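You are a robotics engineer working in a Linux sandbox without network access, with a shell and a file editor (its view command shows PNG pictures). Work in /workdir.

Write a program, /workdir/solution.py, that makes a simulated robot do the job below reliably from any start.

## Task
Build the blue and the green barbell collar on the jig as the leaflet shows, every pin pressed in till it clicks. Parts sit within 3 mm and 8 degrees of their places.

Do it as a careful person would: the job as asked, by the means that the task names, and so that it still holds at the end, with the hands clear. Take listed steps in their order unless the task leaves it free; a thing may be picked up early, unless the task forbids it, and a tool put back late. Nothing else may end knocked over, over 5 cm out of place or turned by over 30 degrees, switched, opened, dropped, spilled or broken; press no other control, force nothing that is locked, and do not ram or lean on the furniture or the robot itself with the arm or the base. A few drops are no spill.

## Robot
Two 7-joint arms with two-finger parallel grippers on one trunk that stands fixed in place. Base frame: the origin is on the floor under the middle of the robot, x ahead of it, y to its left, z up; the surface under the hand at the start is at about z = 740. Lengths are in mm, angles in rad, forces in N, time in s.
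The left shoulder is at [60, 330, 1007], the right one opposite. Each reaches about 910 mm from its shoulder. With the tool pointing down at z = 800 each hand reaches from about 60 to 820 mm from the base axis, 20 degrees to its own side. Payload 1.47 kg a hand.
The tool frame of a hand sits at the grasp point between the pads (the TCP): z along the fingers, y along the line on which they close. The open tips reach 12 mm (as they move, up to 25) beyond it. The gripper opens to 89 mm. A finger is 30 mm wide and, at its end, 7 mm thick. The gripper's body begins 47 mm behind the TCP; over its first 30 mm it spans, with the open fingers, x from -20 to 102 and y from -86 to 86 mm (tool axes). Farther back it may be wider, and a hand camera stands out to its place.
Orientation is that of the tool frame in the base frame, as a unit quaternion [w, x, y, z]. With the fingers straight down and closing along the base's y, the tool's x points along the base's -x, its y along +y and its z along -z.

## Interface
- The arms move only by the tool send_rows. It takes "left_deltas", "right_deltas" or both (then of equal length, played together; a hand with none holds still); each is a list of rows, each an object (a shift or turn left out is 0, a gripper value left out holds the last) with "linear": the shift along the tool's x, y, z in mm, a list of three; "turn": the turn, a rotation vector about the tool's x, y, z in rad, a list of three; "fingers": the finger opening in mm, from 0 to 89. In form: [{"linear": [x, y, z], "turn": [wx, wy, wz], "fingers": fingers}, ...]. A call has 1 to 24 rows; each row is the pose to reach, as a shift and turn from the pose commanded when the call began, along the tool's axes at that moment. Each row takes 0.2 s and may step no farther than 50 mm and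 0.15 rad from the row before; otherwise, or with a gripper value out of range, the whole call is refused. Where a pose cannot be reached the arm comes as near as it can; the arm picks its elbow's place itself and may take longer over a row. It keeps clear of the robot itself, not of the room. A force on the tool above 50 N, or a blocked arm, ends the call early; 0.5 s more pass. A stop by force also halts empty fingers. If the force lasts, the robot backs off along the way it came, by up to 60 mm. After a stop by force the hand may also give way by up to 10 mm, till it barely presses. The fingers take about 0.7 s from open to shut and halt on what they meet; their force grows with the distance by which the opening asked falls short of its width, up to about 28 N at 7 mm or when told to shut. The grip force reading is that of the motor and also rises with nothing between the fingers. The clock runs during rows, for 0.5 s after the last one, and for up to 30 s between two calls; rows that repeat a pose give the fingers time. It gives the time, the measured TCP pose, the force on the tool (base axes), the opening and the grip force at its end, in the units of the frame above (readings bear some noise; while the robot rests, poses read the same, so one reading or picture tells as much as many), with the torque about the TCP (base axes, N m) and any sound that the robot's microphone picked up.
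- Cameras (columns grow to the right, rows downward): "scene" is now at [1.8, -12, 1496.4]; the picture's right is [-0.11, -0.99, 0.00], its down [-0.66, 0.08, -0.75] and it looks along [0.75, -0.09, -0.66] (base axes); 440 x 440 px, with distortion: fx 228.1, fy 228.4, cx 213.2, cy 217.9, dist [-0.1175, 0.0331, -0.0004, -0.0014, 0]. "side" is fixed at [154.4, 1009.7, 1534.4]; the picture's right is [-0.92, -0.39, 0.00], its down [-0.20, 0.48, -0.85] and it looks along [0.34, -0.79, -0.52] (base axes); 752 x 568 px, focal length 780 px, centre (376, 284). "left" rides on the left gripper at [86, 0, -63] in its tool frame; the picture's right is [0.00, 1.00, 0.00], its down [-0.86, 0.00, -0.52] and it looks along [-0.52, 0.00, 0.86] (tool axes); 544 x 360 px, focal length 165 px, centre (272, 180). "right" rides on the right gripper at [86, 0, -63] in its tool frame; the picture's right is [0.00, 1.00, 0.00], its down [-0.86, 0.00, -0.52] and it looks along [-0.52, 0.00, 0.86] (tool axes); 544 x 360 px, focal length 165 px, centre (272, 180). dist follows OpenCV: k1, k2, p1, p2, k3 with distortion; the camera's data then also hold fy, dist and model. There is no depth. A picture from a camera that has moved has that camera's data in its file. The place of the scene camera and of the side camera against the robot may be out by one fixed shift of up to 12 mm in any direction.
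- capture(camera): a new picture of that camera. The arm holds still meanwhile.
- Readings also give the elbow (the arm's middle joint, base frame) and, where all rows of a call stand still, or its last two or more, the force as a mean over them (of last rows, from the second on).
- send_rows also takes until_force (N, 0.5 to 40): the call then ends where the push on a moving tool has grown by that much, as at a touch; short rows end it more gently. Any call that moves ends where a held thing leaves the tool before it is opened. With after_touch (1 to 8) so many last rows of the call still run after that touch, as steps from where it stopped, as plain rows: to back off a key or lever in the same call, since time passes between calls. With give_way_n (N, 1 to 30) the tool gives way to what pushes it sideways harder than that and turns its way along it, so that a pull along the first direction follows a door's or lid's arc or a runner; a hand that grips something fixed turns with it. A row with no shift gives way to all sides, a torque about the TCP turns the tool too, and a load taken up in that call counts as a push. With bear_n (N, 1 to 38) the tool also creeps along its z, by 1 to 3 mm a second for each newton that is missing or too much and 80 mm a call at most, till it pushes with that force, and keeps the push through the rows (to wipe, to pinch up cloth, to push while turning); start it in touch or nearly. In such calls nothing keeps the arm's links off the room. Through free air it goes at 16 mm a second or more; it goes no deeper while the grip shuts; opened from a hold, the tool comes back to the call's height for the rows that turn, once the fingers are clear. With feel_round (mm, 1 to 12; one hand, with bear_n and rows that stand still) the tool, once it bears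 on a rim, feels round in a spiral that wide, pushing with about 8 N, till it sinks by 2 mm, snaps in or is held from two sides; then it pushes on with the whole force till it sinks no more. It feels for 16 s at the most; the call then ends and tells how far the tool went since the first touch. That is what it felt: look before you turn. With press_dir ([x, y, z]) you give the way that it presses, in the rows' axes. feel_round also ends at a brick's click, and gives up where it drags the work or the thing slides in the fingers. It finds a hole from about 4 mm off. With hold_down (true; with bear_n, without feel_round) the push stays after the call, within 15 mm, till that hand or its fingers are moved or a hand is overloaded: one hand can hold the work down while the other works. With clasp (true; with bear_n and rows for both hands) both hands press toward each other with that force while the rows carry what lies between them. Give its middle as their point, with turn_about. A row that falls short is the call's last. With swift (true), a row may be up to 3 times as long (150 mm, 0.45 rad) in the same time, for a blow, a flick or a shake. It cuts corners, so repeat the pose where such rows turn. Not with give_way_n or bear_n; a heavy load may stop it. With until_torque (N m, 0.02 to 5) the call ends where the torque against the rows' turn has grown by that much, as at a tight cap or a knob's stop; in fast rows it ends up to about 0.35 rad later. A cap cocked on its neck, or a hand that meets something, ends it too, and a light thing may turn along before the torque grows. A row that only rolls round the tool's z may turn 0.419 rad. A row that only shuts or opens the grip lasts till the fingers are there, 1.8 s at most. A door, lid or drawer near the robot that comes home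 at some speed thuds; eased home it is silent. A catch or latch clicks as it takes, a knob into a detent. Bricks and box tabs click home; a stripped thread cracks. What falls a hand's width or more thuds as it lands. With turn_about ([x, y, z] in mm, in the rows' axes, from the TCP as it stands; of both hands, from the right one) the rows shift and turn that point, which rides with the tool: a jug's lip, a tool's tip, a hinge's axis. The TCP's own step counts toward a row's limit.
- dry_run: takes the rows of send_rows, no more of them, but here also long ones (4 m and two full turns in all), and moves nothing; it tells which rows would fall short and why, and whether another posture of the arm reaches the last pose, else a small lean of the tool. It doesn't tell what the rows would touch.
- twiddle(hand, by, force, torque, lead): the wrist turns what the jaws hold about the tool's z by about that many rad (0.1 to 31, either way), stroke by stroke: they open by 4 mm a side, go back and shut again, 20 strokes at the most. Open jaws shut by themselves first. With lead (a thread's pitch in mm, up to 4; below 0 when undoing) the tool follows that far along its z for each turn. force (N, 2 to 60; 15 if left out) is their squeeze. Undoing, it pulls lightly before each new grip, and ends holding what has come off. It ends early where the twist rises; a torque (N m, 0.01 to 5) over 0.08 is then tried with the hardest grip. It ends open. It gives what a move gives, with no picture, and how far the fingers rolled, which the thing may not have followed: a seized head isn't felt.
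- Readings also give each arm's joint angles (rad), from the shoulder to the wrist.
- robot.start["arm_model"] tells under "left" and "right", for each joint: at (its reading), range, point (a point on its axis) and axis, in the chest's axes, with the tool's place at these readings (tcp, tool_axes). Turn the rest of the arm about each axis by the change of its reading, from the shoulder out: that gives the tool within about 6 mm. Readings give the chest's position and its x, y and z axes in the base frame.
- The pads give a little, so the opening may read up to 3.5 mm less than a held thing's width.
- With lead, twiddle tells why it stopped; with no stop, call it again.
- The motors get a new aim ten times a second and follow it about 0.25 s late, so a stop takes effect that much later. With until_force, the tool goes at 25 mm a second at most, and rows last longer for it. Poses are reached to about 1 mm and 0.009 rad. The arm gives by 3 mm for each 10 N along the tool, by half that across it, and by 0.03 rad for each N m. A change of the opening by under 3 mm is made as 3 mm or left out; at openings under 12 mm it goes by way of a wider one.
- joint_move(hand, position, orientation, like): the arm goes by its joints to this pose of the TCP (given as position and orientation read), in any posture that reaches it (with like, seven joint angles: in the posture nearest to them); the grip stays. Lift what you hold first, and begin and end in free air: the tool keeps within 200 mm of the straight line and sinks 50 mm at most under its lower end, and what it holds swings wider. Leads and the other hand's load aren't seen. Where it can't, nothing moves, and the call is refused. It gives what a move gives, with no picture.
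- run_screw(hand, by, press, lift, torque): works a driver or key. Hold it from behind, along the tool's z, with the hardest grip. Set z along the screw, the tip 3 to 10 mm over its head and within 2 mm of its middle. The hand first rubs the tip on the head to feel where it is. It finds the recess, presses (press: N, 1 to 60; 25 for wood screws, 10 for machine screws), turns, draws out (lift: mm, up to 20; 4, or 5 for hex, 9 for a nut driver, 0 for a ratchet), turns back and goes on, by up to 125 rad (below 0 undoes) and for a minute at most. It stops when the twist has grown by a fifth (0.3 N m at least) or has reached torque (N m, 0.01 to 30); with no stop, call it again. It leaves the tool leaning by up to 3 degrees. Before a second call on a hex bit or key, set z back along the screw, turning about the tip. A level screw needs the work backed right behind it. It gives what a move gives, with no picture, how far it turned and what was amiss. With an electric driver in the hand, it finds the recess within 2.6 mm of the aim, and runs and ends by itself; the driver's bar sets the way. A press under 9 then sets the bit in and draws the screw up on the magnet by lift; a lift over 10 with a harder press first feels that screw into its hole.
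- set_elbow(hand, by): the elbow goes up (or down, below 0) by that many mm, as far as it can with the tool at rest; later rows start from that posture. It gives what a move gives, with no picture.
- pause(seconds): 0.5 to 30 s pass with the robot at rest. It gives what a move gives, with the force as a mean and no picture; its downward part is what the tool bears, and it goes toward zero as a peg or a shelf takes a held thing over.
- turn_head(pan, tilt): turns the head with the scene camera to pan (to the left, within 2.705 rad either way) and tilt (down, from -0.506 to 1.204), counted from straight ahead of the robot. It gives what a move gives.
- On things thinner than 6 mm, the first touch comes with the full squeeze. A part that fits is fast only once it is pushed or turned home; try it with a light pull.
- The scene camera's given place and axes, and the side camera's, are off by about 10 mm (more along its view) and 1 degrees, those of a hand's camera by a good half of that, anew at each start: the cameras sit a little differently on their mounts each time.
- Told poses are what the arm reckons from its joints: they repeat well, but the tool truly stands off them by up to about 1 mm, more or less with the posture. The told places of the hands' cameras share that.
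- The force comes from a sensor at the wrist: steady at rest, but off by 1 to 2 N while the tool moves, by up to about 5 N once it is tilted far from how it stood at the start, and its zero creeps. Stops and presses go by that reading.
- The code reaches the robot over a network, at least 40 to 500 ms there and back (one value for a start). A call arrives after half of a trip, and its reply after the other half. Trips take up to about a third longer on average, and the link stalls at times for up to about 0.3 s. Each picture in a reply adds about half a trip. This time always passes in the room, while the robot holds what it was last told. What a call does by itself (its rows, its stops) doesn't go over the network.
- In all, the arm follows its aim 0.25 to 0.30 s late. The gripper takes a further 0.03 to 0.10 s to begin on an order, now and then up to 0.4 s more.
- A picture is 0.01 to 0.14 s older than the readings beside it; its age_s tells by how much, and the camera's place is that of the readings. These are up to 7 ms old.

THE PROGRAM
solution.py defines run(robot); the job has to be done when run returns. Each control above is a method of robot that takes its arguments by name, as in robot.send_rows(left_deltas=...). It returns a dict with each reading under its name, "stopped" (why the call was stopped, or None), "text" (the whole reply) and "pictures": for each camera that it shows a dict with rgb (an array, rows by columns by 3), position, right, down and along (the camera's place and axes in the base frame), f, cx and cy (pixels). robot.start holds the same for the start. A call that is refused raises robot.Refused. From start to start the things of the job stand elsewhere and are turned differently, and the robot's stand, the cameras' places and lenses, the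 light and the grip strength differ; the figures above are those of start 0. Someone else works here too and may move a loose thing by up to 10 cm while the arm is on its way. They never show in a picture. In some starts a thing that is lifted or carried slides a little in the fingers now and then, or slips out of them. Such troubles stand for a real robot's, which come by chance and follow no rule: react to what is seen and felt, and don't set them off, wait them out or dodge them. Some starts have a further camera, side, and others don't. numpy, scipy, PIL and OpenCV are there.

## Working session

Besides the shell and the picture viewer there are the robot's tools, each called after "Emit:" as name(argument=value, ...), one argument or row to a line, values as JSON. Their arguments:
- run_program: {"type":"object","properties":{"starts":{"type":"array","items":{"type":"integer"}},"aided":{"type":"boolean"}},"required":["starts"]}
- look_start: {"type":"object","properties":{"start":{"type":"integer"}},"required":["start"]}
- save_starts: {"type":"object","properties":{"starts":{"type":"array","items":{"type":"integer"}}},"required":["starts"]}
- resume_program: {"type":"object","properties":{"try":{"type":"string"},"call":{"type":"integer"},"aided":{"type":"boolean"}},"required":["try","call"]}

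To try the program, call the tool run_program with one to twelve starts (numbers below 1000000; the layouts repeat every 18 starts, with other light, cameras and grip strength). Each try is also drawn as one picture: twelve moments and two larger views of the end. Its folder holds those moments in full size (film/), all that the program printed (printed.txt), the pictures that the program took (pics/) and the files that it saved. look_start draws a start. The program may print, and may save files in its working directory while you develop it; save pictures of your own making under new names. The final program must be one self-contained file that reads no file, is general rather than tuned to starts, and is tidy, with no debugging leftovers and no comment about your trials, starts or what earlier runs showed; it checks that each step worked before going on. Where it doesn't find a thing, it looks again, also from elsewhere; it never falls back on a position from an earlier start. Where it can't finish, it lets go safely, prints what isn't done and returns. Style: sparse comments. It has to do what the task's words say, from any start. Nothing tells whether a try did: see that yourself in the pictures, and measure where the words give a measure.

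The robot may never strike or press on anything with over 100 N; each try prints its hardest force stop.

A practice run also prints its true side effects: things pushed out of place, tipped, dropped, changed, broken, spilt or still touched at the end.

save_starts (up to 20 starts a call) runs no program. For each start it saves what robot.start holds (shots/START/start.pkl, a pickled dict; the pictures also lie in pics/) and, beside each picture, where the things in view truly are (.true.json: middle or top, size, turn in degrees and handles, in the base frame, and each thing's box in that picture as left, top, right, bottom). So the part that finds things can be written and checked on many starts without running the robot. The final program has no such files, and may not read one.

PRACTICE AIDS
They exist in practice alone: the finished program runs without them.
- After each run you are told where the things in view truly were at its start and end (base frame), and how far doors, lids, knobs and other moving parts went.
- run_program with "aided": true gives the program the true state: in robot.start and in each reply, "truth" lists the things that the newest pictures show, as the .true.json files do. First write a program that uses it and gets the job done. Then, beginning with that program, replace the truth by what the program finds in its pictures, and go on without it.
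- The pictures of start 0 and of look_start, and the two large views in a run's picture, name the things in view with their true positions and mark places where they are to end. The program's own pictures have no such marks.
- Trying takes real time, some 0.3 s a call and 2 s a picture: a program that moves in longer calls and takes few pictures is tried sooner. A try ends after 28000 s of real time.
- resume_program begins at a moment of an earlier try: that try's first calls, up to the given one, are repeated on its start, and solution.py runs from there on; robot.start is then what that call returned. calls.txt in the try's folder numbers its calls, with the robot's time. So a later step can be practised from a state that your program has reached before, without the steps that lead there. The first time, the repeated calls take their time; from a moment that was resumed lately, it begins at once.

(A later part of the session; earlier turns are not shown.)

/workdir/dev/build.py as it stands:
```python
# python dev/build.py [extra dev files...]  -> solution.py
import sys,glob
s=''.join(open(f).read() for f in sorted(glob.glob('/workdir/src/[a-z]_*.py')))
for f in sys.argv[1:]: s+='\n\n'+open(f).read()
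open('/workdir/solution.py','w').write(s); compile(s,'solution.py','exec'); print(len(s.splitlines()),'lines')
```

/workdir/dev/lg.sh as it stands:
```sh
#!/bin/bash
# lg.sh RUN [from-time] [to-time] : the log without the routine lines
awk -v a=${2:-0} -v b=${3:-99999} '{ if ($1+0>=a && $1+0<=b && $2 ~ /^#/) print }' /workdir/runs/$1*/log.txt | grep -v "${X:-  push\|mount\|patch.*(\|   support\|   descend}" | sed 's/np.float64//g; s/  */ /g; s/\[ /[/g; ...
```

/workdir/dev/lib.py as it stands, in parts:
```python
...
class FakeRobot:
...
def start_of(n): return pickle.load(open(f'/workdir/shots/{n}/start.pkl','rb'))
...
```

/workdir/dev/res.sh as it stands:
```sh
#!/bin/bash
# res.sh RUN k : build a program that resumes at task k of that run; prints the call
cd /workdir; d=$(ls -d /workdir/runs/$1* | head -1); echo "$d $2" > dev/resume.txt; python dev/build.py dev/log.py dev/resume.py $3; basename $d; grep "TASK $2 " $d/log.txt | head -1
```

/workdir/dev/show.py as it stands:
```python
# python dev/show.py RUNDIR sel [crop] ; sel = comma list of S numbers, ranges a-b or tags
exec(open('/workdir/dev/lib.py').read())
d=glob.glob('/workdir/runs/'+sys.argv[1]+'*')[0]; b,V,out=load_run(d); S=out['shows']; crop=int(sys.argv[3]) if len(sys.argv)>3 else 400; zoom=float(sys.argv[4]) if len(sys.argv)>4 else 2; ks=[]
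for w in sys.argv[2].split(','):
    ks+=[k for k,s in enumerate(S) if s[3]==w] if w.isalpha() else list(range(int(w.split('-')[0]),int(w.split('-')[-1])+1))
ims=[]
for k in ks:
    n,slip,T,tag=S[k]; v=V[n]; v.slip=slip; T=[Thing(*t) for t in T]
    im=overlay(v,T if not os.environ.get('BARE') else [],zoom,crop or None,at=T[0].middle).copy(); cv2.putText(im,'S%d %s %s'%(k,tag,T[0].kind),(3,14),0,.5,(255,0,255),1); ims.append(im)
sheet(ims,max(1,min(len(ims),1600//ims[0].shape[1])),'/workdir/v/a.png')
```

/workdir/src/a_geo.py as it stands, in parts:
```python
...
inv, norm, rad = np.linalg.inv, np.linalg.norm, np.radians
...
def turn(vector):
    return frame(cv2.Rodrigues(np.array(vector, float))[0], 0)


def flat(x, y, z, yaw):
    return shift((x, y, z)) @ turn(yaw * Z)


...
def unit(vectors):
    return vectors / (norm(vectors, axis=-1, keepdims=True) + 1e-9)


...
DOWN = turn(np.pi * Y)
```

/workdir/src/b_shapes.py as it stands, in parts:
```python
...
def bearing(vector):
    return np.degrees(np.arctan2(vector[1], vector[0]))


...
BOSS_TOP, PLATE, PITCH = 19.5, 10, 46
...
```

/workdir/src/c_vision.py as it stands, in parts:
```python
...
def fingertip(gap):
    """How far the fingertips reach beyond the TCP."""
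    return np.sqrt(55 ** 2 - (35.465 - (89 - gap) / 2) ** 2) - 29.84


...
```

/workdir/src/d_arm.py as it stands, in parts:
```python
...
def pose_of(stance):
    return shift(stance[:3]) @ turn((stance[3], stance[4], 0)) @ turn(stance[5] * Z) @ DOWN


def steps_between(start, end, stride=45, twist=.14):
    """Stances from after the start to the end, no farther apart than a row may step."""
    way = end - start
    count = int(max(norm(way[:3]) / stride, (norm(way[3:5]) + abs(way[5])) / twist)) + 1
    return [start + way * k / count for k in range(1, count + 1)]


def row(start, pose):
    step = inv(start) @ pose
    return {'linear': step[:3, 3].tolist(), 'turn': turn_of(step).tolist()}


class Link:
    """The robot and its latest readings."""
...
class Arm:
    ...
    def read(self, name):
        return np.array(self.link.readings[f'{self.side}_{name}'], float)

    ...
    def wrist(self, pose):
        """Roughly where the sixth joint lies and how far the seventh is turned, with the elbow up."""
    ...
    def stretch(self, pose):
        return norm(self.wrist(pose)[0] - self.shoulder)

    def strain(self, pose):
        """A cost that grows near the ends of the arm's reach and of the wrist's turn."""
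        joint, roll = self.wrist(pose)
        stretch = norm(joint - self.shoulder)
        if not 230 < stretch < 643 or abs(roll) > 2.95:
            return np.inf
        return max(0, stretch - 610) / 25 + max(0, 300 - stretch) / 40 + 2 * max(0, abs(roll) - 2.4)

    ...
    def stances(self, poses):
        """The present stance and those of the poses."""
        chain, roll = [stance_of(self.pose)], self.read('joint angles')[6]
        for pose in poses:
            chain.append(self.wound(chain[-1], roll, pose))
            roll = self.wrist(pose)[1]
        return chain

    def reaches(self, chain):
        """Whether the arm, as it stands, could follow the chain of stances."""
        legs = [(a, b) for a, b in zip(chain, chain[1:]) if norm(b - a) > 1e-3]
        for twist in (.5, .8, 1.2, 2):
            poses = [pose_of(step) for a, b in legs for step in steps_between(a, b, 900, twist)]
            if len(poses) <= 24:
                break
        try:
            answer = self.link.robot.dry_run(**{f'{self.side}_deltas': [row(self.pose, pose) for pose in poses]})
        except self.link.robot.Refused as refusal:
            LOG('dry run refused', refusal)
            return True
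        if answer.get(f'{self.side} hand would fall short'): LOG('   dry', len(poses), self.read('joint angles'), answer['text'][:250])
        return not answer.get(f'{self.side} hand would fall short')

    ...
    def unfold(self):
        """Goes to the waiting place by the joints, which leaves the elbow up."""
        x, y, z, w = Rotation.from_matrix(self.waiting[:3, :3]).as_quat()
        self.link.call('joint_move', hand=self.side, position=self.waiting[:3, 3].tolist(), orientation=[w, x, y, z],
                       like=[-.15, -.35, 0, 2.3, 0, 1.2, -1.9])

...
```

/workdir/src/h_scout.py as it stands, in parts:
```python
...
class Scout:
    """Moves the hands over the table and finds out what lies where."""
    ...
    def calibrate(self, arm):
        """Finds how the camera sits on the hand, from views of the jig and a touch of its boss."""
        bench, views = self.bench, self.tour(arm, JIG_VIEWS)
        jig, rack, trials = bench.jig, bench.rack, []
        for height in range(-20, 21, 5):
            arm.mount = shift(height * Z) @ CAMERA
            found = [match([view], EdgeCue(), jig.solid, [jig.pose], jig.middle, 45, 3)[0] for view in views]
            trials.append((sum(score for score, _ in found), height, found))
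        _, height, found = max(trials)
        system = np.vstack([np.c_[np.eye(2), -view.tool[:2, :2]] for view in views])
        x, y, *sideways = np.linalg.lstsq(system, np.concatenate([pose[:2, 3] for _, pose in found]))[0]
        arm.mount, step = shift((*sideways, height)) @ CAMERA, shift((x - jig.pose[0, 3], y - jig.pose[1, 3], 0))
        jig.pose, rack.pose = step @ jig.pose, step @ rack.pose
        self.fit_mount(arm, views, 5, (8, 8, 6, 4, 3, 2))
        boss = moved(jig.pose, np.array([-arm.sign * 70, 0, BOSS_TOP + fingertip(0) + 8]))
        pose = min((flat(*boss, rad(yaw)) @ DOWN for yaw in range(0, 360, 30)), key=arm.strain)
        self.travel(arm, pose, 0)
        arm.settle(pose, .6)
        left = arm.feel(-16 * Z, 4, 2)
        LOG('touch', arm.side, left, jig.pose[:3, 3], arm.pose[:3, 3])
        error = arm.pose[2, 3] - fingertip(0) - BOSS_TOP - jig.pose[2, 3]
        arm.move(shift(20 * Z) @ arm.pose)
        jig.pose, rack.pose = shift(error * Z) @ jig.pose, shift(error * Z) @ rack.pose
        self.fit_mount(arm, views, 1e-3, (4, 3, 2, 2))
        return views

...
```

```bash
cd /workdir; cut -c1-420 runs/015_start15/log.txt | tail -32; echo; W=330 dev/lg.sh 015_start4 250
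```

```text
  40 #30 mount left 0.89 [ 3.8 -6.6 -4.1] [575.1  -3.7 750.4]
  51 #38 touch left 8.1 [575.1  -3.7 750.4] [575.1  65.9 795.2]
  52 #39 mount left 0.88 [ 4.  -6.8 -5.1] [575.3  -3.6 751.3]
 112 #92 mount right 0.93 [-4.   0.2 11.7] [575.2  -3.2 749.5]
 112 #93    dry 9 [ 0.5  0.3  0.3  2.  -0.4  1.  -1. ] right hand would fall short: row 8, 9 (row 8: joint 7 at its end (1 is at the shoulder); short by 1.0 mm and 0.454 rad; another posture of the arm reaches the last pose)
 121 #97    dry 8 [-0.4 -0.5 -0.3  2.4 -0.2  1.3 -2.2] right hand would fall short: row 7, 8 (row 7: joint 7 at its end (1 is at the shoulder); short by 7.0 mm and 0.471 rad; another posture of the arm reaches the last pose)
 121 #97 Traceback (most recent call last):
  File "solution.py", line 1836, in run
    try: _run(robot)
         ~~~~^^^^^^^
  File "solution.py", line 1805, in run
    Builder(robot).build()
    ~~~~~~~~~~~~~~~~~~~~^^
  File "solution.py", line 1793, in build
    self.prepare()
    ~~~~~~~~~~~~^^
  File "solution.py", line 1387, in prepare
    views += self.calibrate(arm) + self.tour(arm, TABLE_VIEWS)
             ~~~~~~~~~~~~~~^^^^^
  File "solution.py", line 1355, in calibrate
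    self.travel(arm, pose, 0)
    ~~~~~~~~~~~^^^^^^^^^^^^^^
  File "solution.py", line 1311, in travel
    raise OutOfReach(f'the {arm.side} arm does not reach there')
<run_path>.OutOfReach: the right arm does not reach there

 121 #97 END real 101.88

 256 #185 grip hinge jaw gap 14.8 width 15.33 miss [0.3 -0.8 -0.6] [-0.2 -0.6 0.2]
 257 #186 deliver 2.4 True
 267 #192 inspect hinge jaw anchor 0.78 223 [-0.1 0. 0.1] held 0.89 270 1 [0. -0.2 -0.3] [-1. 2.4 0.4] S4
 280 #202 seat 0.16 [0.1 0.7 0.2] [-0.4 -0.2 1.5]
 284 #206 placed 0.88 385 0.61 [0.1 0.3 -0.2] [0.3 0.2 0.] S5
 284 #206 TASK 2 catch jaw of the blue collar
 296 #212 PLAN catch jaw of the blue collar left 0.2 True opening 29.98 lean 0.0 0.0
 302 #216 relocate catch jaw 0.91 385 [467.2 180.1 759.7] S6
 302 #216 patch blue [584.6 33.9 755.1] None
 314 #224 grip catch jaw gap 14.4 width 13.98 miss [0.6 0.1 0.2] [-0.1 0.4 0.5]
 316 #225 deliver 0.0 True
 318 #228 > stopped in row 4 (left hand): the held thing left the tool; the commanded pose is now the measured one
 318 #228 SETBACK stopped in row 4 (left hand): the held thing left the tool; the commanded pose is now the measured one
 318 #229 LOST catch jaw [523.3 99.6 848.6] 0.0 S7
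 321 #231 dry 7 [-0.3 0.3 0.8 2. -0.3 0.9 1.2] left hand would fall short: row 7 (row 7: joint 7 at its end (1 is at the shoulder); short by 0.0 mm and 0.14 rad; another posture of the arm reaches the last pose)
 345 #246 Traceback (most recent call last):
 345 #246 END real 318.62
```

```bash
cd /workdir && cat > dev/h2.py <<'EOF'
exec(open('/workdir/dev/lib.py').read())
st=start_of(15); L=Link(FakeRobot(st)); arm=Arm(L,'right'); print(arm.shoulder)
boss=np.array([575.2,-73.2,749.5+BOSS_TOP+fingertip(0)+8])
for yaw in range(0,360,30):
    p=flat(*boss,rad(yaw))@DOWN; print(yaw,round(arm.strain(p),6),round(arm.wrist(p)[1],2),round(arm.stretch(p)))
m=st['arm_model']['right']
for k in m: print(k,np.array(m[k]))
print(st['chest position'],st['chest axes'],st['right_joint angles'],st['right_position'])
EOF
python dev/h2.py; grep -n "" runs/015_start15/calls.txt | tail -8
```

```text
[  60.13 -329.88 1006.9 ]
0 0.558557 -2.68 501
30 inf 3.08 501
60 0.313418 2.56 501
90 0.0 2.03 501
120 0.0 1.51 501
150 0.0 0.99 501
180 0.0 0.46 501
210 0.0 -0.06 501
240 0.0 -0.58 501
270 0.0 -1.11 501
300 0.0 -1.63 501
330 0.0 -2.16 501
at [ 1.45 -0.47 -0.85  2.04 -0.35  1.43 -2.43]
range [[-3.05  3.05]
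 [-2.02  2.06]
 [-3.05  3.05]
 [-0.05  3.16]
 [-3.05  3.05]
 [-1.66  3.11]
 [-3.05  3.05]]
point [[  60.  -330.     0. ]
 [  60.  -330.     0. ]
 [  44.4 -462.6  260.8]
 [  87.1 -436.6  276.6]
 [ 368.9 -228.4  301.6]
 [ 368.9 -228.4  301.6]
 [ 426.5 -178.8  204.6]]
axis [[ 0.    0.    1.  ]
 [-0.99  0.12  0.  ]
 [-0.05 -0.45  0.89]
 [-0.58  0.74  0.34]
 [ 0.75  0.65 -0.14]
 [-0.65  0.76 -0.  ]
 [ 0.   -0.   -1.  ]]
slides [False False False False False False False]
tcp [ 426.7 -179.    54.8]
tool_axes [[-1.  0. -0.]
 [ 0.  1. -0.]
 [ 0. -0. -1.]]
[-0.0, 0.1, 1006.9] [[1.0, 0.0004, 0.0], [-0.0004, 1.0, 0.0], [0.0, 0.0, 1.0]] [1.454, -0.473, -0.85, 2.044, -0.354, 1.433, -2.429] [426.9, -178.9, 1061.9]
90:90 110.7 s send_rows
91:91 111.9 s send_rows
92:92 112.0 s capture
93:93 113.9 s dry_run
94:94 118.0 s send_rows
95:95 119.6 s send_rows
96:96 120.8 s joint_move
97:97 121.0 s dry_run
```

```bash
cd /workdir && cat > dev/x2.py <<'EOF'
def run(robot):
    s = Scout(robot); arm = s.arms[1]; arm.unfold(); f = open('log.txt', 'w')
    for lean in (0, 40):
      for yaw in (90, 60, 120):
        chain = arm.stances([flat(500, -73, 900, rad(yaw)) @ DOWN @ turn(rad(lean) * Y)])
        poses = [pose_of(step) for step in steps_between(*chain, 900, .5)]
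        rows = [row(arm.pose, pose) for pose in poses]
        print(lean, yaw, np.round([r['turn'][2] for r in rows], 1), robot.dry_run(right_deltas=rows)['text'][:200], file=f)
        last = 0 * X
        for r in rows:
            v = np.array(r['turn']); last = min((v + k * 2 * np.pi * unit(v) for k in (-1, 0, 1)), key=lambda w: norm(w - last)); r['turn'] = last.tolist()
        print('   ', np.round([r['turn'][2] for r in rows], 1), robot.dry_run(right_deltas=rows)['text'][:200], file=f)
EOF
python dev/build.py dev/x2.py
```

```text
1819 lines
```

Emit:
run_program(
  starts=[15],
)

```text
start 15: the program ran to its end; ended at 4 s after 13 calls; force stops 0; side effects: none; picture: runs/016_start15/film.png
truly, at the start (base frame, mm): hinge jaw middle [645.0, 310.0, 760.0], turned -80.0 degrees; catch jaw middle [598.0, 211.0, 760.0], turned 114.0 degrees; lever jaw middle [539.0, 339.0, 760.0], turned -95.0 degrees; locking lever middle [383.0, 360.0, 750.0], turned -42.0 degrees; rubber pad middle [387.0, 112.0, 760.0], turned 0.0 degrees; rubber pad middle [387.0, 66.0, 760.0], turned 0.0 degrees; rubber pad middle [387.0, 20.0, 760.0], turned 0.0 degrees; hinge jaw middle [456.0, -215.0, 760.0], turned -110.0 degrees; catch jaw middle [639.0, -176.0, 760.0], turned 91.0 degrees; lever jaw middle [537.0, -279.0, 760.0], turned -156.0 degrees; locking lever middle [380.0, -345.0, 750.0], turned 144.0 degrees; rubber pad middle [387.0, -26.0, 760.0], turned 0.0 degrees; rubber pad middle [387.0, -72.0, 760.0], turned 0.0 degrees; rubber pad middle [387.0, -118.0, 760.0], turned 0.0 degrees; hinge pin middle [335.0, 26.0, 745.0], turned 24.0 degrees; hinge pin middle [504.0, 198.0, 745.0], turned 57.0 degrees
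truly, at the end (base frame, mm): hinge jaw middle [645.0, 310.0, 760.0], turned -80.0 degrees; catch jaw middle [598.0, 211.0, 760.0], turned 114.0 degrees; lever jaw middle [539.0, 339.0, 760.0], turned -95.0 degrees; locking lever middle [383.0, 360.0, 750.0], turned -42.0 degrees; rubber pad middle [387.0, 112.0, 760.0], turned 0.0 degrees; rubber pad middle [387.0, 66.0, 760.0], turned 0.0 degrees; rubber pad middle [387.0, 20.0, 760.0], turned 0.0 degrees; hinge jaw middle [456.0, -215.0, 760.0], turned -110.0 degrees; catch jaw middle [639.0, -176.0, 760.0], turned 91.0 degrees; lever jaw middle [537.0, -279.0, 760.0], turned -156.0 degrees; locking lever middle [380.0, -345.0, 750.0], turned 144.0 degrees; rubber pad middle [387.0, -26.0, 760.0], turned 0.0 degrees; rubber pad middle [387.0, -72.0, 760.0], turned 0.0 degrees; rubber pad middle [387.0, -118.0, 760.0], turned 0.0 degrees; hinge pin middle [335.0, 26.0, 745.0], turned 24.0 degrees; hinge pin middle [504.0, 198.0, 745.0], turned 57.0 degrees
```

```bash
cd /workdir && cat runs/016_start15/log.txt; python dev/build.py dev/log.py
```

```text
0 90 [0.4 0.9 1.3 1.8 2.2 2.7 3.1] every row is in reach
    [0.4 0.9 1.3 1.8 2.2 2.7 3.1] every row is in reach
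0 60 [ 0.5  0.9  1.4  1.8  2.3  2.7 -3.1 -2.6] right hand would fall short: row 7, 8 (row 7: joint 7 at its end (1 is at the shoulder); short by 3.0 mm and 0.244 rad; another posture of the arm reaches the last pose)
    [0.5 0.9 1.4 1.8 2.3 2.7 3.2 3.7] every row is in reach
0 120 [0.4 0.9 1.3 1.7 2.2 2.6] every row is in reach
    [0.4 0.9 1.3 1.7 2.2 2.6] every row is in reach
40 90 [0.4 0.8 1.2 1.6 1.9 2.3 2.6 2.9] every row is in reach
    [0.4 0.8 1.2 1.6 1.9 2.3 2.6 2.9] every row is in reach
40 60 [ 0.4  0.8  1.2  1.6  2.   2.4  2.8 -2.9 -2.5] right hand would fall short: row 8, 9 (row 8: joint 7 at its end (1 is at the shoulder); short by 3.0 mm and 0.175 rad; another posture of the arm reaches the last pose)
    [0.4 0.8 1.2 1.6 2.  2.4 2.8 3.1 3.4] every row is in reach
40 120 [0.4 0.7 1.1 1.5 1.8 2.2 2.5] right hand would fall short: row 7 (row 7: the arm would meet the other arm; short by 31.0 mm and 0.175 rad; no clear posture reaches the last pose from here; it does with the tool turned by [-0.227, 
    [0.4 0.7 1.1 1.5 1.8 2.2 2.5] right hand would fall short: row 7 (row 7: the arm would meet the other arm; short by 31.0 mm and 0.175 rad; no clear posture reaches the last pose from here; it does with the tool turned by [-0.227, 
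1852 lines
```

```bash
cd /workdir && cat > dev/ed.py <<'EOF'
def sub(f,a,b,n=1):
    f='/workdir/src/'+f if '/' not in f else f
    s=open(f).read(); assert s.count(a)>=1,(f,a); assert n!=1 or s.count(a)==1,('many',f,a); open(f,'w').write(s.replace(a,b))
EOF
python - <<'EOF'
exec(open('/workdir/dev/ed.py').read())
sub('d_arm.py','''        try:
            answer = self.link.robot.dry_run(**{f'{self.side}_deltas': [row(self.pose, pose) for pose in poses]})
''','''        rows, last = [row(self.pose, pose) for pose in poses], 0 * X
        for step in rows:
            turns = step['turn'] - np.outer((0, 2 * np.pi), unit(np.array(step['turn'])))
            last = turns[norm(turns - last, axis=1).argmin()]
            step['turn'] = last.tolist()
        try:
            answer = self.link.robot.dry_run(**{f'{self.side}_deltas': rows})
''')
sub('h_scout.py','''        pose = min((flat(*boss, rad(yaw)) @ DOWN for yaw in range(0, 360, 30)), key=arm.strain)
''','''        pose = flat(*boss, rad(bearing(boss - arm.shoulder) + 180)) @ DOWN
''')
EOF
python dev/build.py dev/log.py
```

```text
1857 lines
```

Emit:
run_program(
  starts=[15,3],
)

```text
start 15: the program ran to its end; ended at 1044 s after 783 calls; force stops 0; side effects: none; picture: runs/017_start15/film.png
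truly, at the start (base frame, mm): hinge jaw middle [645.0, 310.0, 760.0], turned -80.0 degrees; catch jaw middle [598.0, 211.0, 760.0], turned 114.0 degrees; lever jaw middle [539.0, 339.0, 760.0], turned -95.0 degrees; locking lever middle [383.0, 360.0, 750.0], turned -42.0 degrees; rubber pad middle [387.0, 112.0, 760.0], turned 0.0 degrees; rubber pad middle [387.0, 66.0, 760.0], turned 0.0 degrees; rubber pad middle [387.0, 20.0, 760.0], turned 0.0 degrees; hinge jaw middle [456.0, -215.0, 760.0], turned -110.0 degrees; catch jaw middle [639.0, -176.0, 760.0], turned 91.0 degrees; lever jaw middle [537.0, -279.0, 760.0], turned -156.0 degrees; locking lever middle [380.0, -345.0, 750.0], turned 144.0 degrees; rubber pad middle [387.0, -26.0, 760.0], turned 0.0 degrees; rubber pad middle [387.0, -72.0, 760.0], turned 0.0 degrees; rubber pad middle [387.0, -118.0, 760.0], turned 0.0 degrees; hinge pin middle [335.0, 26.0, 745.0], turned 24.0 degrees; hinge pin middle [504.0, 198.0, 745.0], turned 57.0 degrees
truly, at the end (base frame, mm): hinge jaw middle [601.0, 67.0, 770.0], turned -90.0 degrees; catch jaw middle [563.0, 91.0, 770.0], turned -90.0 degrees; lever jaw middle [562.0, 44.0, 770.0], turned -91.0 degrees; locking lever middle [539.0, 85.0, 780.0], turned -90.0 degrees; rubber pad middle [387.0, 112.0, 760.0], turned 0.0 degrees; rubber pad middle [387.0, 66.0, 760.0], turned 0.0 degrees; rubber pad middle [387.0, 20.0, 760.0], turned 0.0 degrees; hinge jaw middle [601.0, -73.0, 770.0], turned -90.0 degrees; catch jaw middle [563.0, -49.0, 770.0], turned -89.0 degrees; lever jaw middle [563.0, -97.0, 770.0], turned -90.0 degrees; locking lever middle [539.0, -55.0, 780.0], turned -89.0 degrees; rubber pad middle [387.0, -26.0, 760.0], turned 0.0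 degrees; rubber pad middle [387.0, -72.0, 760.0], turned 0.0 degrees; rubber pad middle [387.0, -118.0, 760.0], turned 0.0 degrees; hinge pin middle [596.0, 31.0, 778.0], turned -105.0 degrees; hinge pin middle [529.0, -90.0, 779.0], turned -76.0 degrees
FAILED Deadlock('no grip reaches its part')

start 3: the program ran to its end; ended at 1262 s after 897 calls; force stops 0; side effects: none; picture: runs/017_start3/film.png
truly, at the start (base frame, mm): hinge jaw middle [653.0, 56.0, 760.0], turned 76.0 degrees; catch jaw middle [528.0, 224.0, 760.0], turned 1.0 degrees; lever jaw middle [631.0, 309.0, 760.0], turned 67.0 degrees; locking lever middle [631.0, 188.0, 750.0], turned -91.0 degrees; rubber pad middle [387.0, 112.0, 760.0], turned 0.0 degrees; rubber pad middle [387.0, 66.0, 760.0], turned 0.0 degrees; rubber pad middle [387.0, 20.0, 760.0], turned 0.0 degrees; hinge jaw middle [385.0, -173.0, 760.0], turned 167.0 degrees; catch jaw middle [575.0, -188.0, 760.0], turned 60.0 degrees; lever jaw middle [588.0, -325.0, 760.0], turned 36.0 degrees; locking lever middle [424.0, -365.0, 750.0], turned 88.0 degrees; rubber pad middle [387.0, -26.0, 760.0], turned 0.0 degrees; rubber pad middle [387.0, -72.0, 760.0], turned 0.0 degrees; rubber pad middle [387.0, -118.0, 760.0], turned 0.0 degrees; hinge pin middle [474.0, 86.0, 745.0], turned -70.0 degrees; hinge pin middle [443.0, 250.0, 745.0], turned -4.0 degrees
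truly, at the end (base frame, mm): hinge jaw middle [601.0, 67.0, 770.0], turned -90.0 degrees; catch jaw middle [563.0, 91.0, 770.0], turned -89.0 degrees; lever jaw middle [558.0, 21.0, 762.0], turned -1.0 degrees; locking lever middle [539.0, 86.0, 780.0], turned -81.0 degrees; rubber pad middle [387.0, 112.0, 760.0], turned 0.0 degrees; rubber pad middle [387.0, 66.0, 760.0], turned 0.0 degrees; rubber pad middle [387.0, 20.0, 760.0], turned 0.0 degrees; hinge jaw middle [601.0, -73.0, 770.0], turned -90.0 degrees; catch jaw middle [563.0, -49.0, 770.0], turned -90.0 degrees; lever jaw middle [563.0, -97.0, 770.0], turned -90.0 degrees; locking lever middle [540.0, -55.0, 780.0], turned -90.0 degrees; rubber pad middle [387.0, -26.0, 760.0], turned 0.0 degrees; rubber pad middle [387.0, -72.0, 760.0], turned 0.0 degrees; rubber pad middle [387.0, -118.0, 760.0], turned 0.0 degrees; hinge pin middle [488.0, 154.0, 745.0], turned -4.0 degrees; hinge pin middle [443.0, 250.0, 745.0], turned -4.0 degrees
FAILED Deadlock('it went wrong too often')
```

```bash
cd /workdir; X="  push\|mount\|patch.*(\|   support\|   descend\|deliver\| base \|started" dev/lg.sh 017_start15 760 | tail -48 | cut -c1-150; echo; X="  push\|mount\|patch.*(\|   support\|   descend\|deliver\|relocate\|TASK" dev/lg.sh 017_start3 300 | head -60 | cut -c1-150
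```

```text
 771 #569 > heard: snap
 774 #572 pressed -1.19 1 S30
 774 #572 TASK 9 pin of the blue catch jaw
 792 #584 pin [389.2 -223.3 743.6] [(0.96), (0.84), (0.59)] [387.1 -224.4 745.1] S31
 792 #586 PLAN pin of the blue catch jaw right 2.57 True opening 27.8 lean 52.0 32.0
 802 #592 relocate pin 0.7 150 [385.5 -224.9 745.1] S32
 814 #602 grip pin gap 11.9 width 11.8 miss [-0.2 0.2 -0.3] [0.9 0.4 -1.]
 827 #609 inspect pin anchor 0.80 954 [0.5 0.1 0.3] held 0.66 108 1 [1.3 0.4 1.2] [-0.5 1.1 0.2] S33
 834 #614 probe [0. 0.] 18.71 [0.2 0.7 18.7] [1.2 0.6 -1.6]
 844 #624 touch [0.3 0.7 17.8]
 860 #637 > heard: snap
 863 #640 pressed -0.34 1 S35
 863 #640 TASK 10 pin of the blue lever jaw
 878 #649 pin [325.2 18.7 743.6] [(0.99), (0.8), (0.72)] [329.8 20.3 745.1] S36
 878 #651 PLAN pin of the blue lever jaw right 1.35 True opening 27.8 lean 24.0 60.0
 887 #656 relocate pin 0.7 123 [329.2 21.4 745.1] S37
 898 #665 grip pin gap 11.5 width 11.8 miss [0.6 0.4 -0.8] [0.6 0.4 -1.4]
 906 #671 inspect pin anchor 0.71 1076 [0.4 -0.2 0.1] held 0.61 46 1 [0.1 -0.3 0.1] [0.1 -0.8 0.1] S38
 913 #676 probe [0. 0.] 20.84 [-0.3 0.3 20.8] [1.1 0.8 -1.2]
 925 #687 touch [0.6 0.4 20.]
 943 #702 > heard: snap
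 946 #705 pressed -0.36 1 S40
 946 #705 TASK 11 pin of the green lever
 964 #717 pin [493.2 198.7 743.6] [(0.84), (0.8), (0.58)] [496.8 199.3 745.1] S41
 971 #723 PLAN pin of the green lever right 1.44 True opening 27.8 lean 47.0 37.0
 978 #727 relocate pin 0.48 134 [496.6 199.8 745.1] S42
 989 #736 grip pin gap 11.5 width 11.8 miss [-0.6 0.2 -0.6] [-0.2 0.6 -1.5]
 997 #742 inspect pin anchor 0.74 950 [0. -0.5 -0.] held 0.67 98 1 [-0.8 -0.1 -0.5] [0.1 -0.3 -0.1] S43
1004 #747 probe [0. 0.] 19.62 [-0.8 -0.3 19.6] [0.7 0.6 -2.]
1014 #758 touch [0.2 0.3 19.]
1029 #770 > heard: snap
1032 #773 pressed 1.23 1 S45
1032 #773 TASK 12 pin of the green catch jaw
1044 #783 pin [463.2 -87.3 743.6] [(0.6), (0.61), (0.83)] [447.2 -86.7 745.1] S46
1044 #783 Traceback (most recent call last):
1044 #783 END real 1149.06

 312 #197 grip catch jaw gap 14.5 width 13.98 miss [-0.2 -0.1 -0.] [0. -0.3 0.8]
 320 #203 inspect catch jaw anchor 0.83 845 [-0.2 -0.3 -0.8] held 0.82 212 1 [0.7 -0.2 -1.1] [-0.1 1. -0.6] S7
 335 #213 seat 5.33 [0.9 0.5 5.3] [0.2 -0.2 0.8]
 335 #213 SETBACK it does not go down into its place
 341 #219 inspect catch jaw anchor 0.79 896 [-0.4 -0.1 -0.6] held 0.77 222 1 [-2.3 0.2 -0.2] [-0.1 0.1 -4.9] S8
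 354 #227 seat 1.06 [-0.2 0.5 1.1] [0.4 -0.1 1.3]
 359 #231 placed 0.75 326 0.49 [0. 0.2 0.1] [0.3 -0. -0.4] S9
 369 #236 PLAN catch jaw of the green collar right 1.04 True opening 29.98 lean 0.0 0.0
 376 #240 patch blue [586.1 50.8 755.1] None
 388 #247 grip catch jaw gap 14.5 width 13.98 miss [-0.4 -0.1 -0.6] [-0.1 0.2 0.8]
 397 #253 inspect catch jaw anchor 0.65 1490 [-0.1 -0.1 0.3] held 0.75 219 18 [0.7 0. -0.7] [-0.7 -0.1 -1.3] S11
 413 #263 seat 1.09 [-0.2 0.8 1.1] [-0.4 -0.1 0.9]
 418 #267 placed 0.81 341 0.8 [0.2 0.5 0.2] [-0.1 0.3 -0.1] S12
 427 #272 PLAN lever jaw of the blue collar left 0.2 True opening 29.98 lean 0.0 0.0
 445 #282 grip lever jaw gap 14.5 width 13.98 miss [0.5 -0.2 -0.3] [0.5 -0.3 1.2]
 454 #288 inspect lever jaw anchor 0.75 1673 [-0. 0.3 0.] held 0.88 199 1 [0.2 0.1 -0.9] [0.1 -0.4 -0.] S14
 470 #298 seat 1.26 [-0.1 0. 1.3] [0.4 0.1 1.2]
 475 #302 placed 0.79 312 0.61 [-0.1 0.3 0.4] [0.2 0.2 -0.1] S15
 485 #307 PLAN lever jaw of the green collar right 0.2 True opening 29.98 lean 0.0 0.0
 507 #320 grip lever jaw gap 14.5 width 13.98 miss [0.5 0.3 0.4] [0.1 0.4 0.3]
 519 #327 inspect lever jaw anchor 0.78 1179 [0.5 0.1 0.4] held 0.89 262 1 [0.3 -0.1 -0.4] [0.2 0.1 0.2] S17
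 534 #337 seat 0.8 [0.2 0.4 0.8] [0.3 0.7 0.4]
 539 #341 placed 0.83 357 0.91 [0.1 0. 0.8] [-0. -0.1 -0.6] S18
 548 #346 PLAN lever of the blue collar left 2.9 True opening 25.1 lean 8.0 8.0
 567 #358 grip lever gap 9.2 width 9.1 miss [0.2 -0.7 0.3] [0.7 -0.6 1.4]
 573 #364 inspect lever anchor 0.76 776 [-0.2 -0.1 -0.3] held 0.68 63 18 [2.7 0.1 3.5] [-0.1 3.6 -1.1] S20
 588 #374 seat -2.02 [-0.8 -1.1 -2.] [-0.2 0.2 4.1]
 592 #378 placed 0.86 260 2.93 [-0.7 -0. 0.5] [-0.5 1.1 2.2] S21
 602 #383 PLAN lever of the green collar right 4.5 True opening 25.1 lean 15.0 15.0
 624 #395 grip lever gap 9.2 width 9.1 miss [-0.3 0.1 0.2] [0.1 -0.1 0.2]
 635 #402 inspect lever anchor 0.60 1739 [0.2 -0.2 0.] held 0.64 81 18 [-0.4 0.1 0.] [0.4 1.9 0.1] S23
 650 #412 seat -1.43 [-0. -0.7 -1.4] [-0.6 -0.1 0.1]
 655 #416 placed 0.69 262 0.72 [0. -0.4 0.3] [-0. -0.1 -0.4] S24
 745 #483 glints [(0.76, ([468., 98.])), (0.76, ([516., -282.])), (0.74, ([338., 176.])), (0.74, ([360., 24.])), (0.7, ([450., 186.])), (0.65, ([442.,
 762 #492 pin [467.7 98.4 744.1] [(1.1), (0.81), (0.67)] [471.5 93. 745.7] S25
 762 #492 pin [479.7 72.4 744.1] [(0.88), (0.88), (0.55)] [468.5 92.2 745.7] S26
 762 #492 SWEEP left 10.75 [0.1 108. 0.]
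 785 #507 swept 108.0 75.0 S27
 798 #518 pin [473.1 102.5 741.5] [(1.03), (0.79), (0.67)] [464.3 110.5 745.7] S28
 798 #518 SWEEP right 11.65 [0.1 84. 0.]
 831 #536 swept 84.0 68.4 S29
 853 #550 pin [473.4 109.5 741.6] [(0.77), (1.06), (0.7)] [464.7 117. 745.7] S30
 853 #550 SWEEP right 11.54 [0.1 76. 0.]
 885 #568 swept 76.0 0.0 S31
 908 #582 pin [470.9 178.7 740.6] [(0.77), (0.73), (0.65)] [452.1 183. 745.7] S32
 918 #588 PLAN pin of the blue lever right 1.02 True opening 27.8 lean 28.0 56.0
 939 #601 grip pin gap 12.1 width 11.8 miss [0.5 -0.4 -1.2] [-1. 1. 0.3]
 948 #607 base ((0.717948717948718), 234) [-1.2 -0.2 0.4] [1.1 0.5 2.2]
 948 #607 inspect pin anchor 0.64 1585 [0.7 0.4 0.6] held 0.78 40 1 [-0.1 -0. 0.1] [0.1 -0.2 0.1] S34
 958 #609 > right hand out of reach, approached as far as the arm can: row 18 (row 18: joint 5, 7 at its end (1 is at the shoulder); short by 2.0 mm a
 959 #610 > right hand out of reach, approached as far as the arm can: row 1 (row 1: joint 5, 7 at its end (1 is at the shoulder); short by 0.0 mm and
 960 #611 > right hand out of reach, approached as far as the arm can: row 1 (row 1: joint 5, 7 at its end (1 is at the shoulder); short by 1.0 mm and
 962 #612 > right hand out of reach, approached as far as the arm can: row 1 (row 1: joint 5, 7 at its end (1 is at the shoulder); short by 1.0 mm and
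 962 #613 > right hand out of reach, approached as far as the arm can: row 1 (row 1: joint 5, 7 at its end (1 is at the shoulder); short by 1.0 mm and
 965 #614 > right hand out of reach, approached as far as the arm can: row 6 (row 6: joint 5, 7 at its end (1 is at the shoulder); short by 5.0 mm and
 965 #614 probe [0. 0.] 26.42 [-0.5 4.1 26.4] [-1. 0.6 -0.4]
 970 #618 started ((0.4747030586004257), 20) S35
 970 #619 dry 5 [-0.3 0.5 0.9 2.1 -3. 0.2 -3.] right hand would fall short: row 3, 4, 5 (row 3: the arm is stretched; short by 4.0 mm and 0.157 rad; a
 972 #620 > right hand out of reach, approached as far as the arm can: row 2 (row 2: joint 5, 7 at its end (1 is at the shoulder); short by 13.0 mm an
 987 #628 touch [-0. 0.1 -2.8]
```

```bash
cd /workdir && X="  push\|mount\|patch.*(\|   support\|   descend\|deliver\|TASK" dev/lg.sh 017_start3 987 | head -40 | cut -c1-170; python dev/show.py 017_start3 7,8,20,21,26-31,34,35,36 400 2
```

```text
 987 #628 touch [-0. 0.1 -2.8]
 991 #632 pressed -4.98 0 S36
 991 #632 SETBACK it does not go home
1000 #639 touch [0.1 0.6 -2.6]
1004 #643 pressed -4.28 0 S37
1004 #643 SETBACK it does not go home
1011 #650 touch [0.1 0.3 -2.1]
1015 #654 pressed -3.9 0 S38
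1015 #654 SETBACK it does not go home
1021 #660 touch [-0. 0.1 -2.5]
1024 #664 pressed -4.22 0 S39
1024 #664 SETBACK it does not go home
1033 #672 touch [0.7 -0.1 -2.1]
1036 #676 pressed -4.42 0 S40
1036 #676 SETBACK it does not go home
1044 #683 touch [0.1 0.2 -1.4]
1047 #687 pressed -3.42 0 S41
1047 #687 SETBACK it does not go home
1053 #693 touch [-0.1 0. -2.]
1057 #697 pressed -4.02 0 S42
1057 #697 SETBACK it does not go home
1063 #703 touch [0.3 0.2 -1.9]
1067 #707 pressed -4.02 0 S43
1067 #707 SETBACK it does not go home
1073 #713 touch [-0.1 0.1 -1.9]
1076 #717 pressed -4.12 0 S44
1076 #717 SETBACK it does not go home
1082 #723 touch [-0.4 -0.2 -2.1]
1086 #727 pressed -4.32 0 S45
1086 #727 SETBACK it does not go home
1096 #736 touch [-0.4 0.3 -1.9]
1100 #740 pressed -3.62 0 S46
1100 #740 SETBACK it does not go home
1106 #746 touch [0.4 0.1 -2.3]
1109 #750 pressed -4.13 0 S47
1109 #750 SETBACK it does not go home
1115 #756 touch [0.6 -0.2 -2.3]
1119 #760 pressed -4.14 0 S48
1119 #760 SETBACK it does not go home
1129 #769 touch [-0.3 -0.1 -2.1]
```

View /workdir/v/a.png

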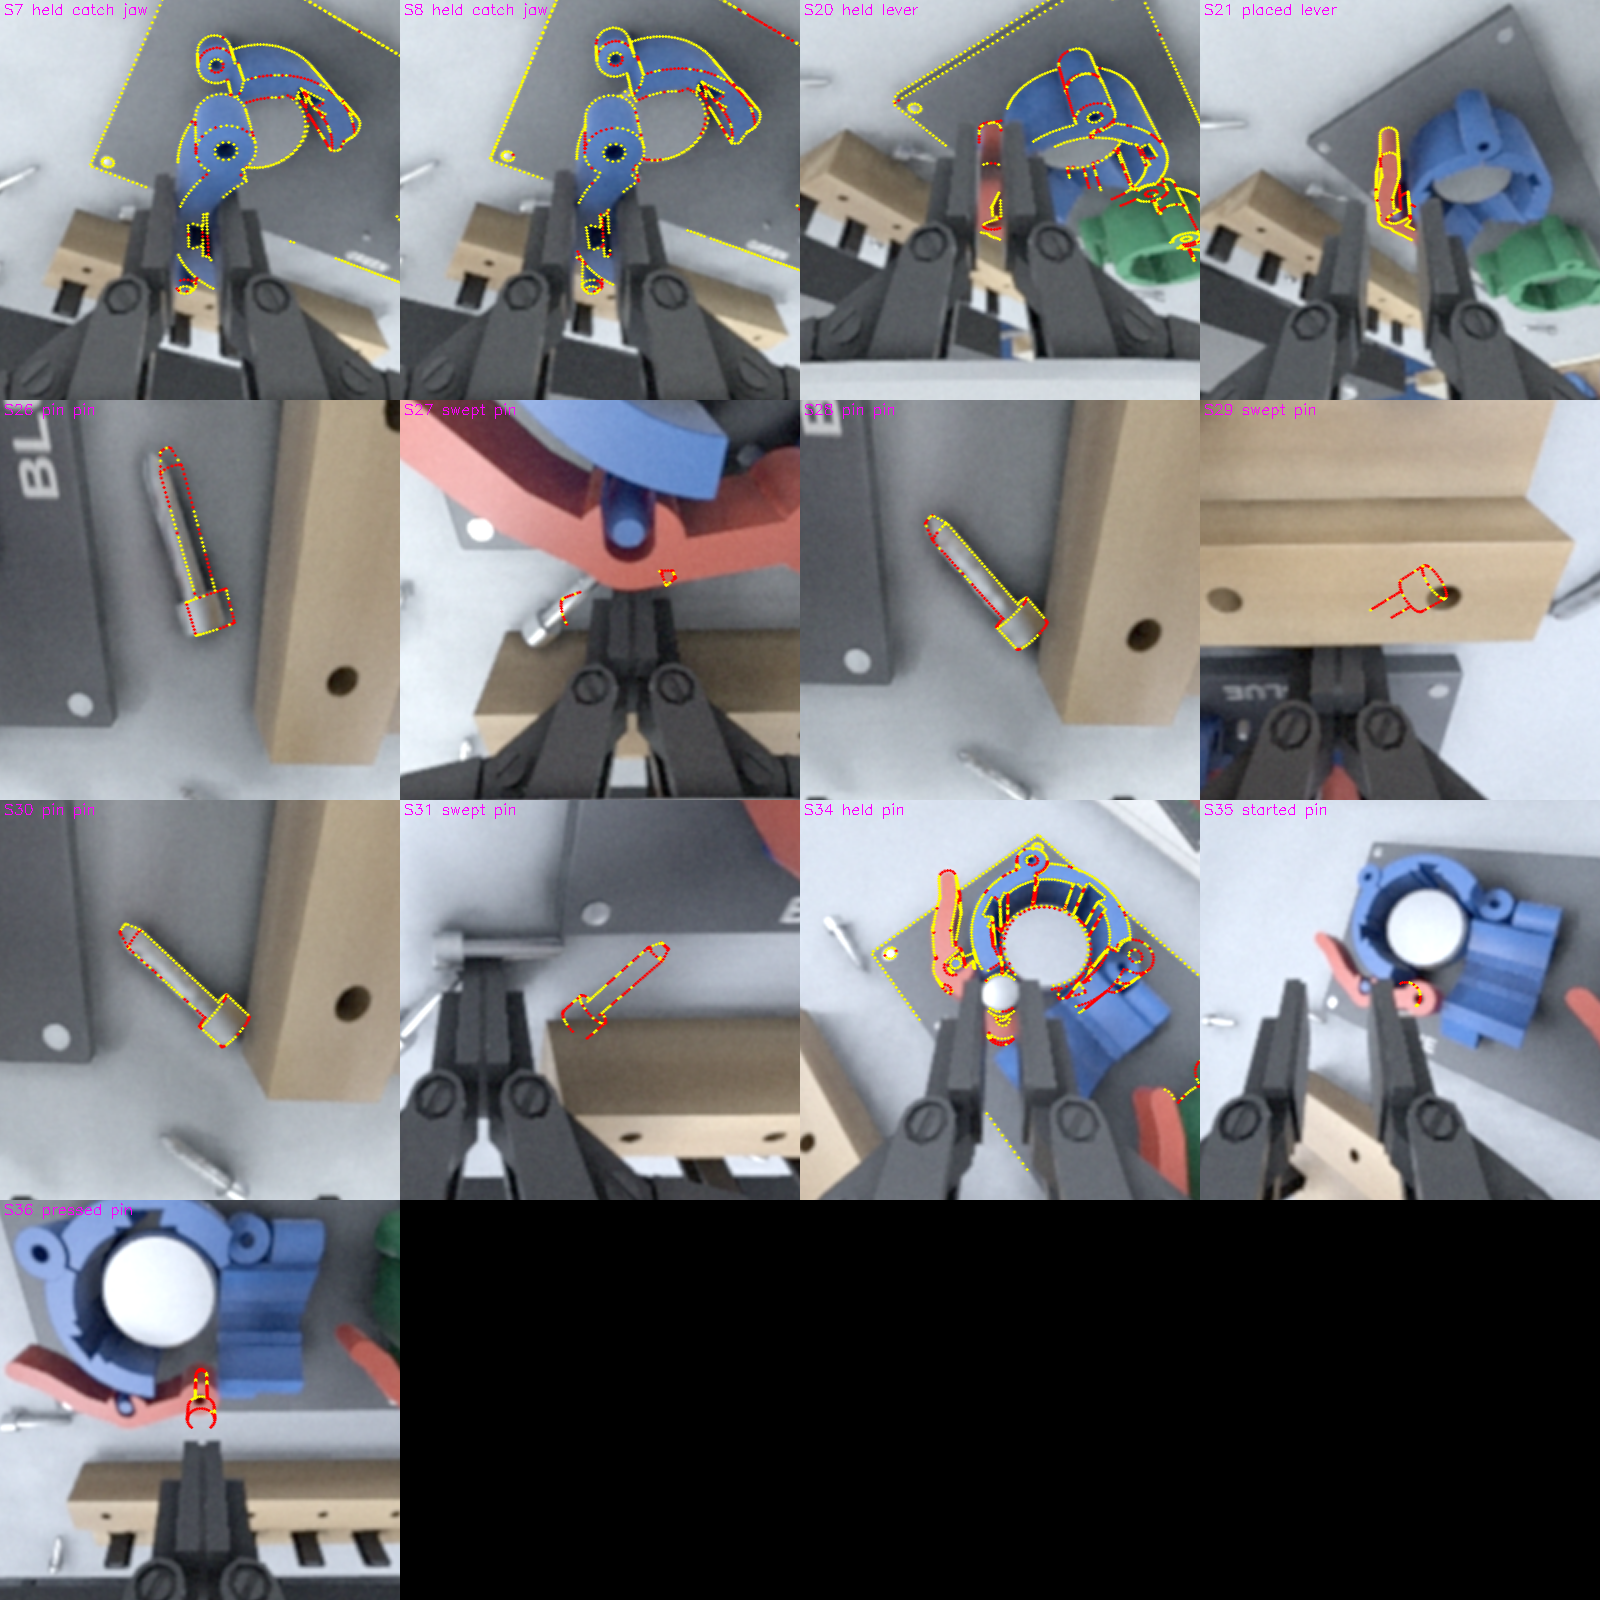

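```bash
cd /workdir && BARE=1 python dev/show.py 017_start3 14,15,17,18,20,21 520 1.5; W=200 dev/lg.sh 017_start3 470 575
```

```text
 470 #298 seat 1.26 [-0.1 0. 1.3] [0.4 0.1 1.2]
 475 #302 placed 0.79 312 0.61 [-0.1 0.3 0.4] [0.2 0.2 -0.1] S15
 475 #302 TASK 5 lever jaw of the green collar
 485 #307 PLAN lever jaw of the green collar right 0.2 True opening 29.98 lean 0.0 0.0
 493 #311 relocate lever jaw 0.85 399 [591.2 -327.7 759.5] S16
 507 #320 grip lever jaw gap 14.5 width 13.98 miss [0.5 0.3 0.4] [0.1 0.4 0.3]
 508 #321 deliver 0.0 True
 519 #327 inspect lever jaw anchor 0.78 1179 [0.5 0.1 0.4] held 0.89 262 1 [0.3 -0.1 -0.4] [0.2 0.1 0.2] S17
 534 #337 seat 0.8 [0.2 0.4 0.8] [0.3 0.7 0.4]
 539 #341 placed 0.83 357 0.91 [0.1 0. 0.8] [-0. -0.1 -0.6] S18
 539 #341 TASK 6 lever of the blue collar
 548 #346 PLAN lever of the blue collar left 2.9 True opening 25.1 lean 8.0 8.0
 555 #350 relocate lever 0.82 276 [627.6 186.7 749.9] S19
 567 #358 grip lever gap 9.2 width 9.1 miss [0.2 -0.7 0.3] [0.7 -0.6 1.4]
 568 #359 deliver 0.35 True
 573 #364 inspect lever anchor 0.76 776 [-0.2 -0.1 -0.3] held 0.68 63 18 [2.7 0.1 3.5] [-0.1 3.6 -1.1] S20
```

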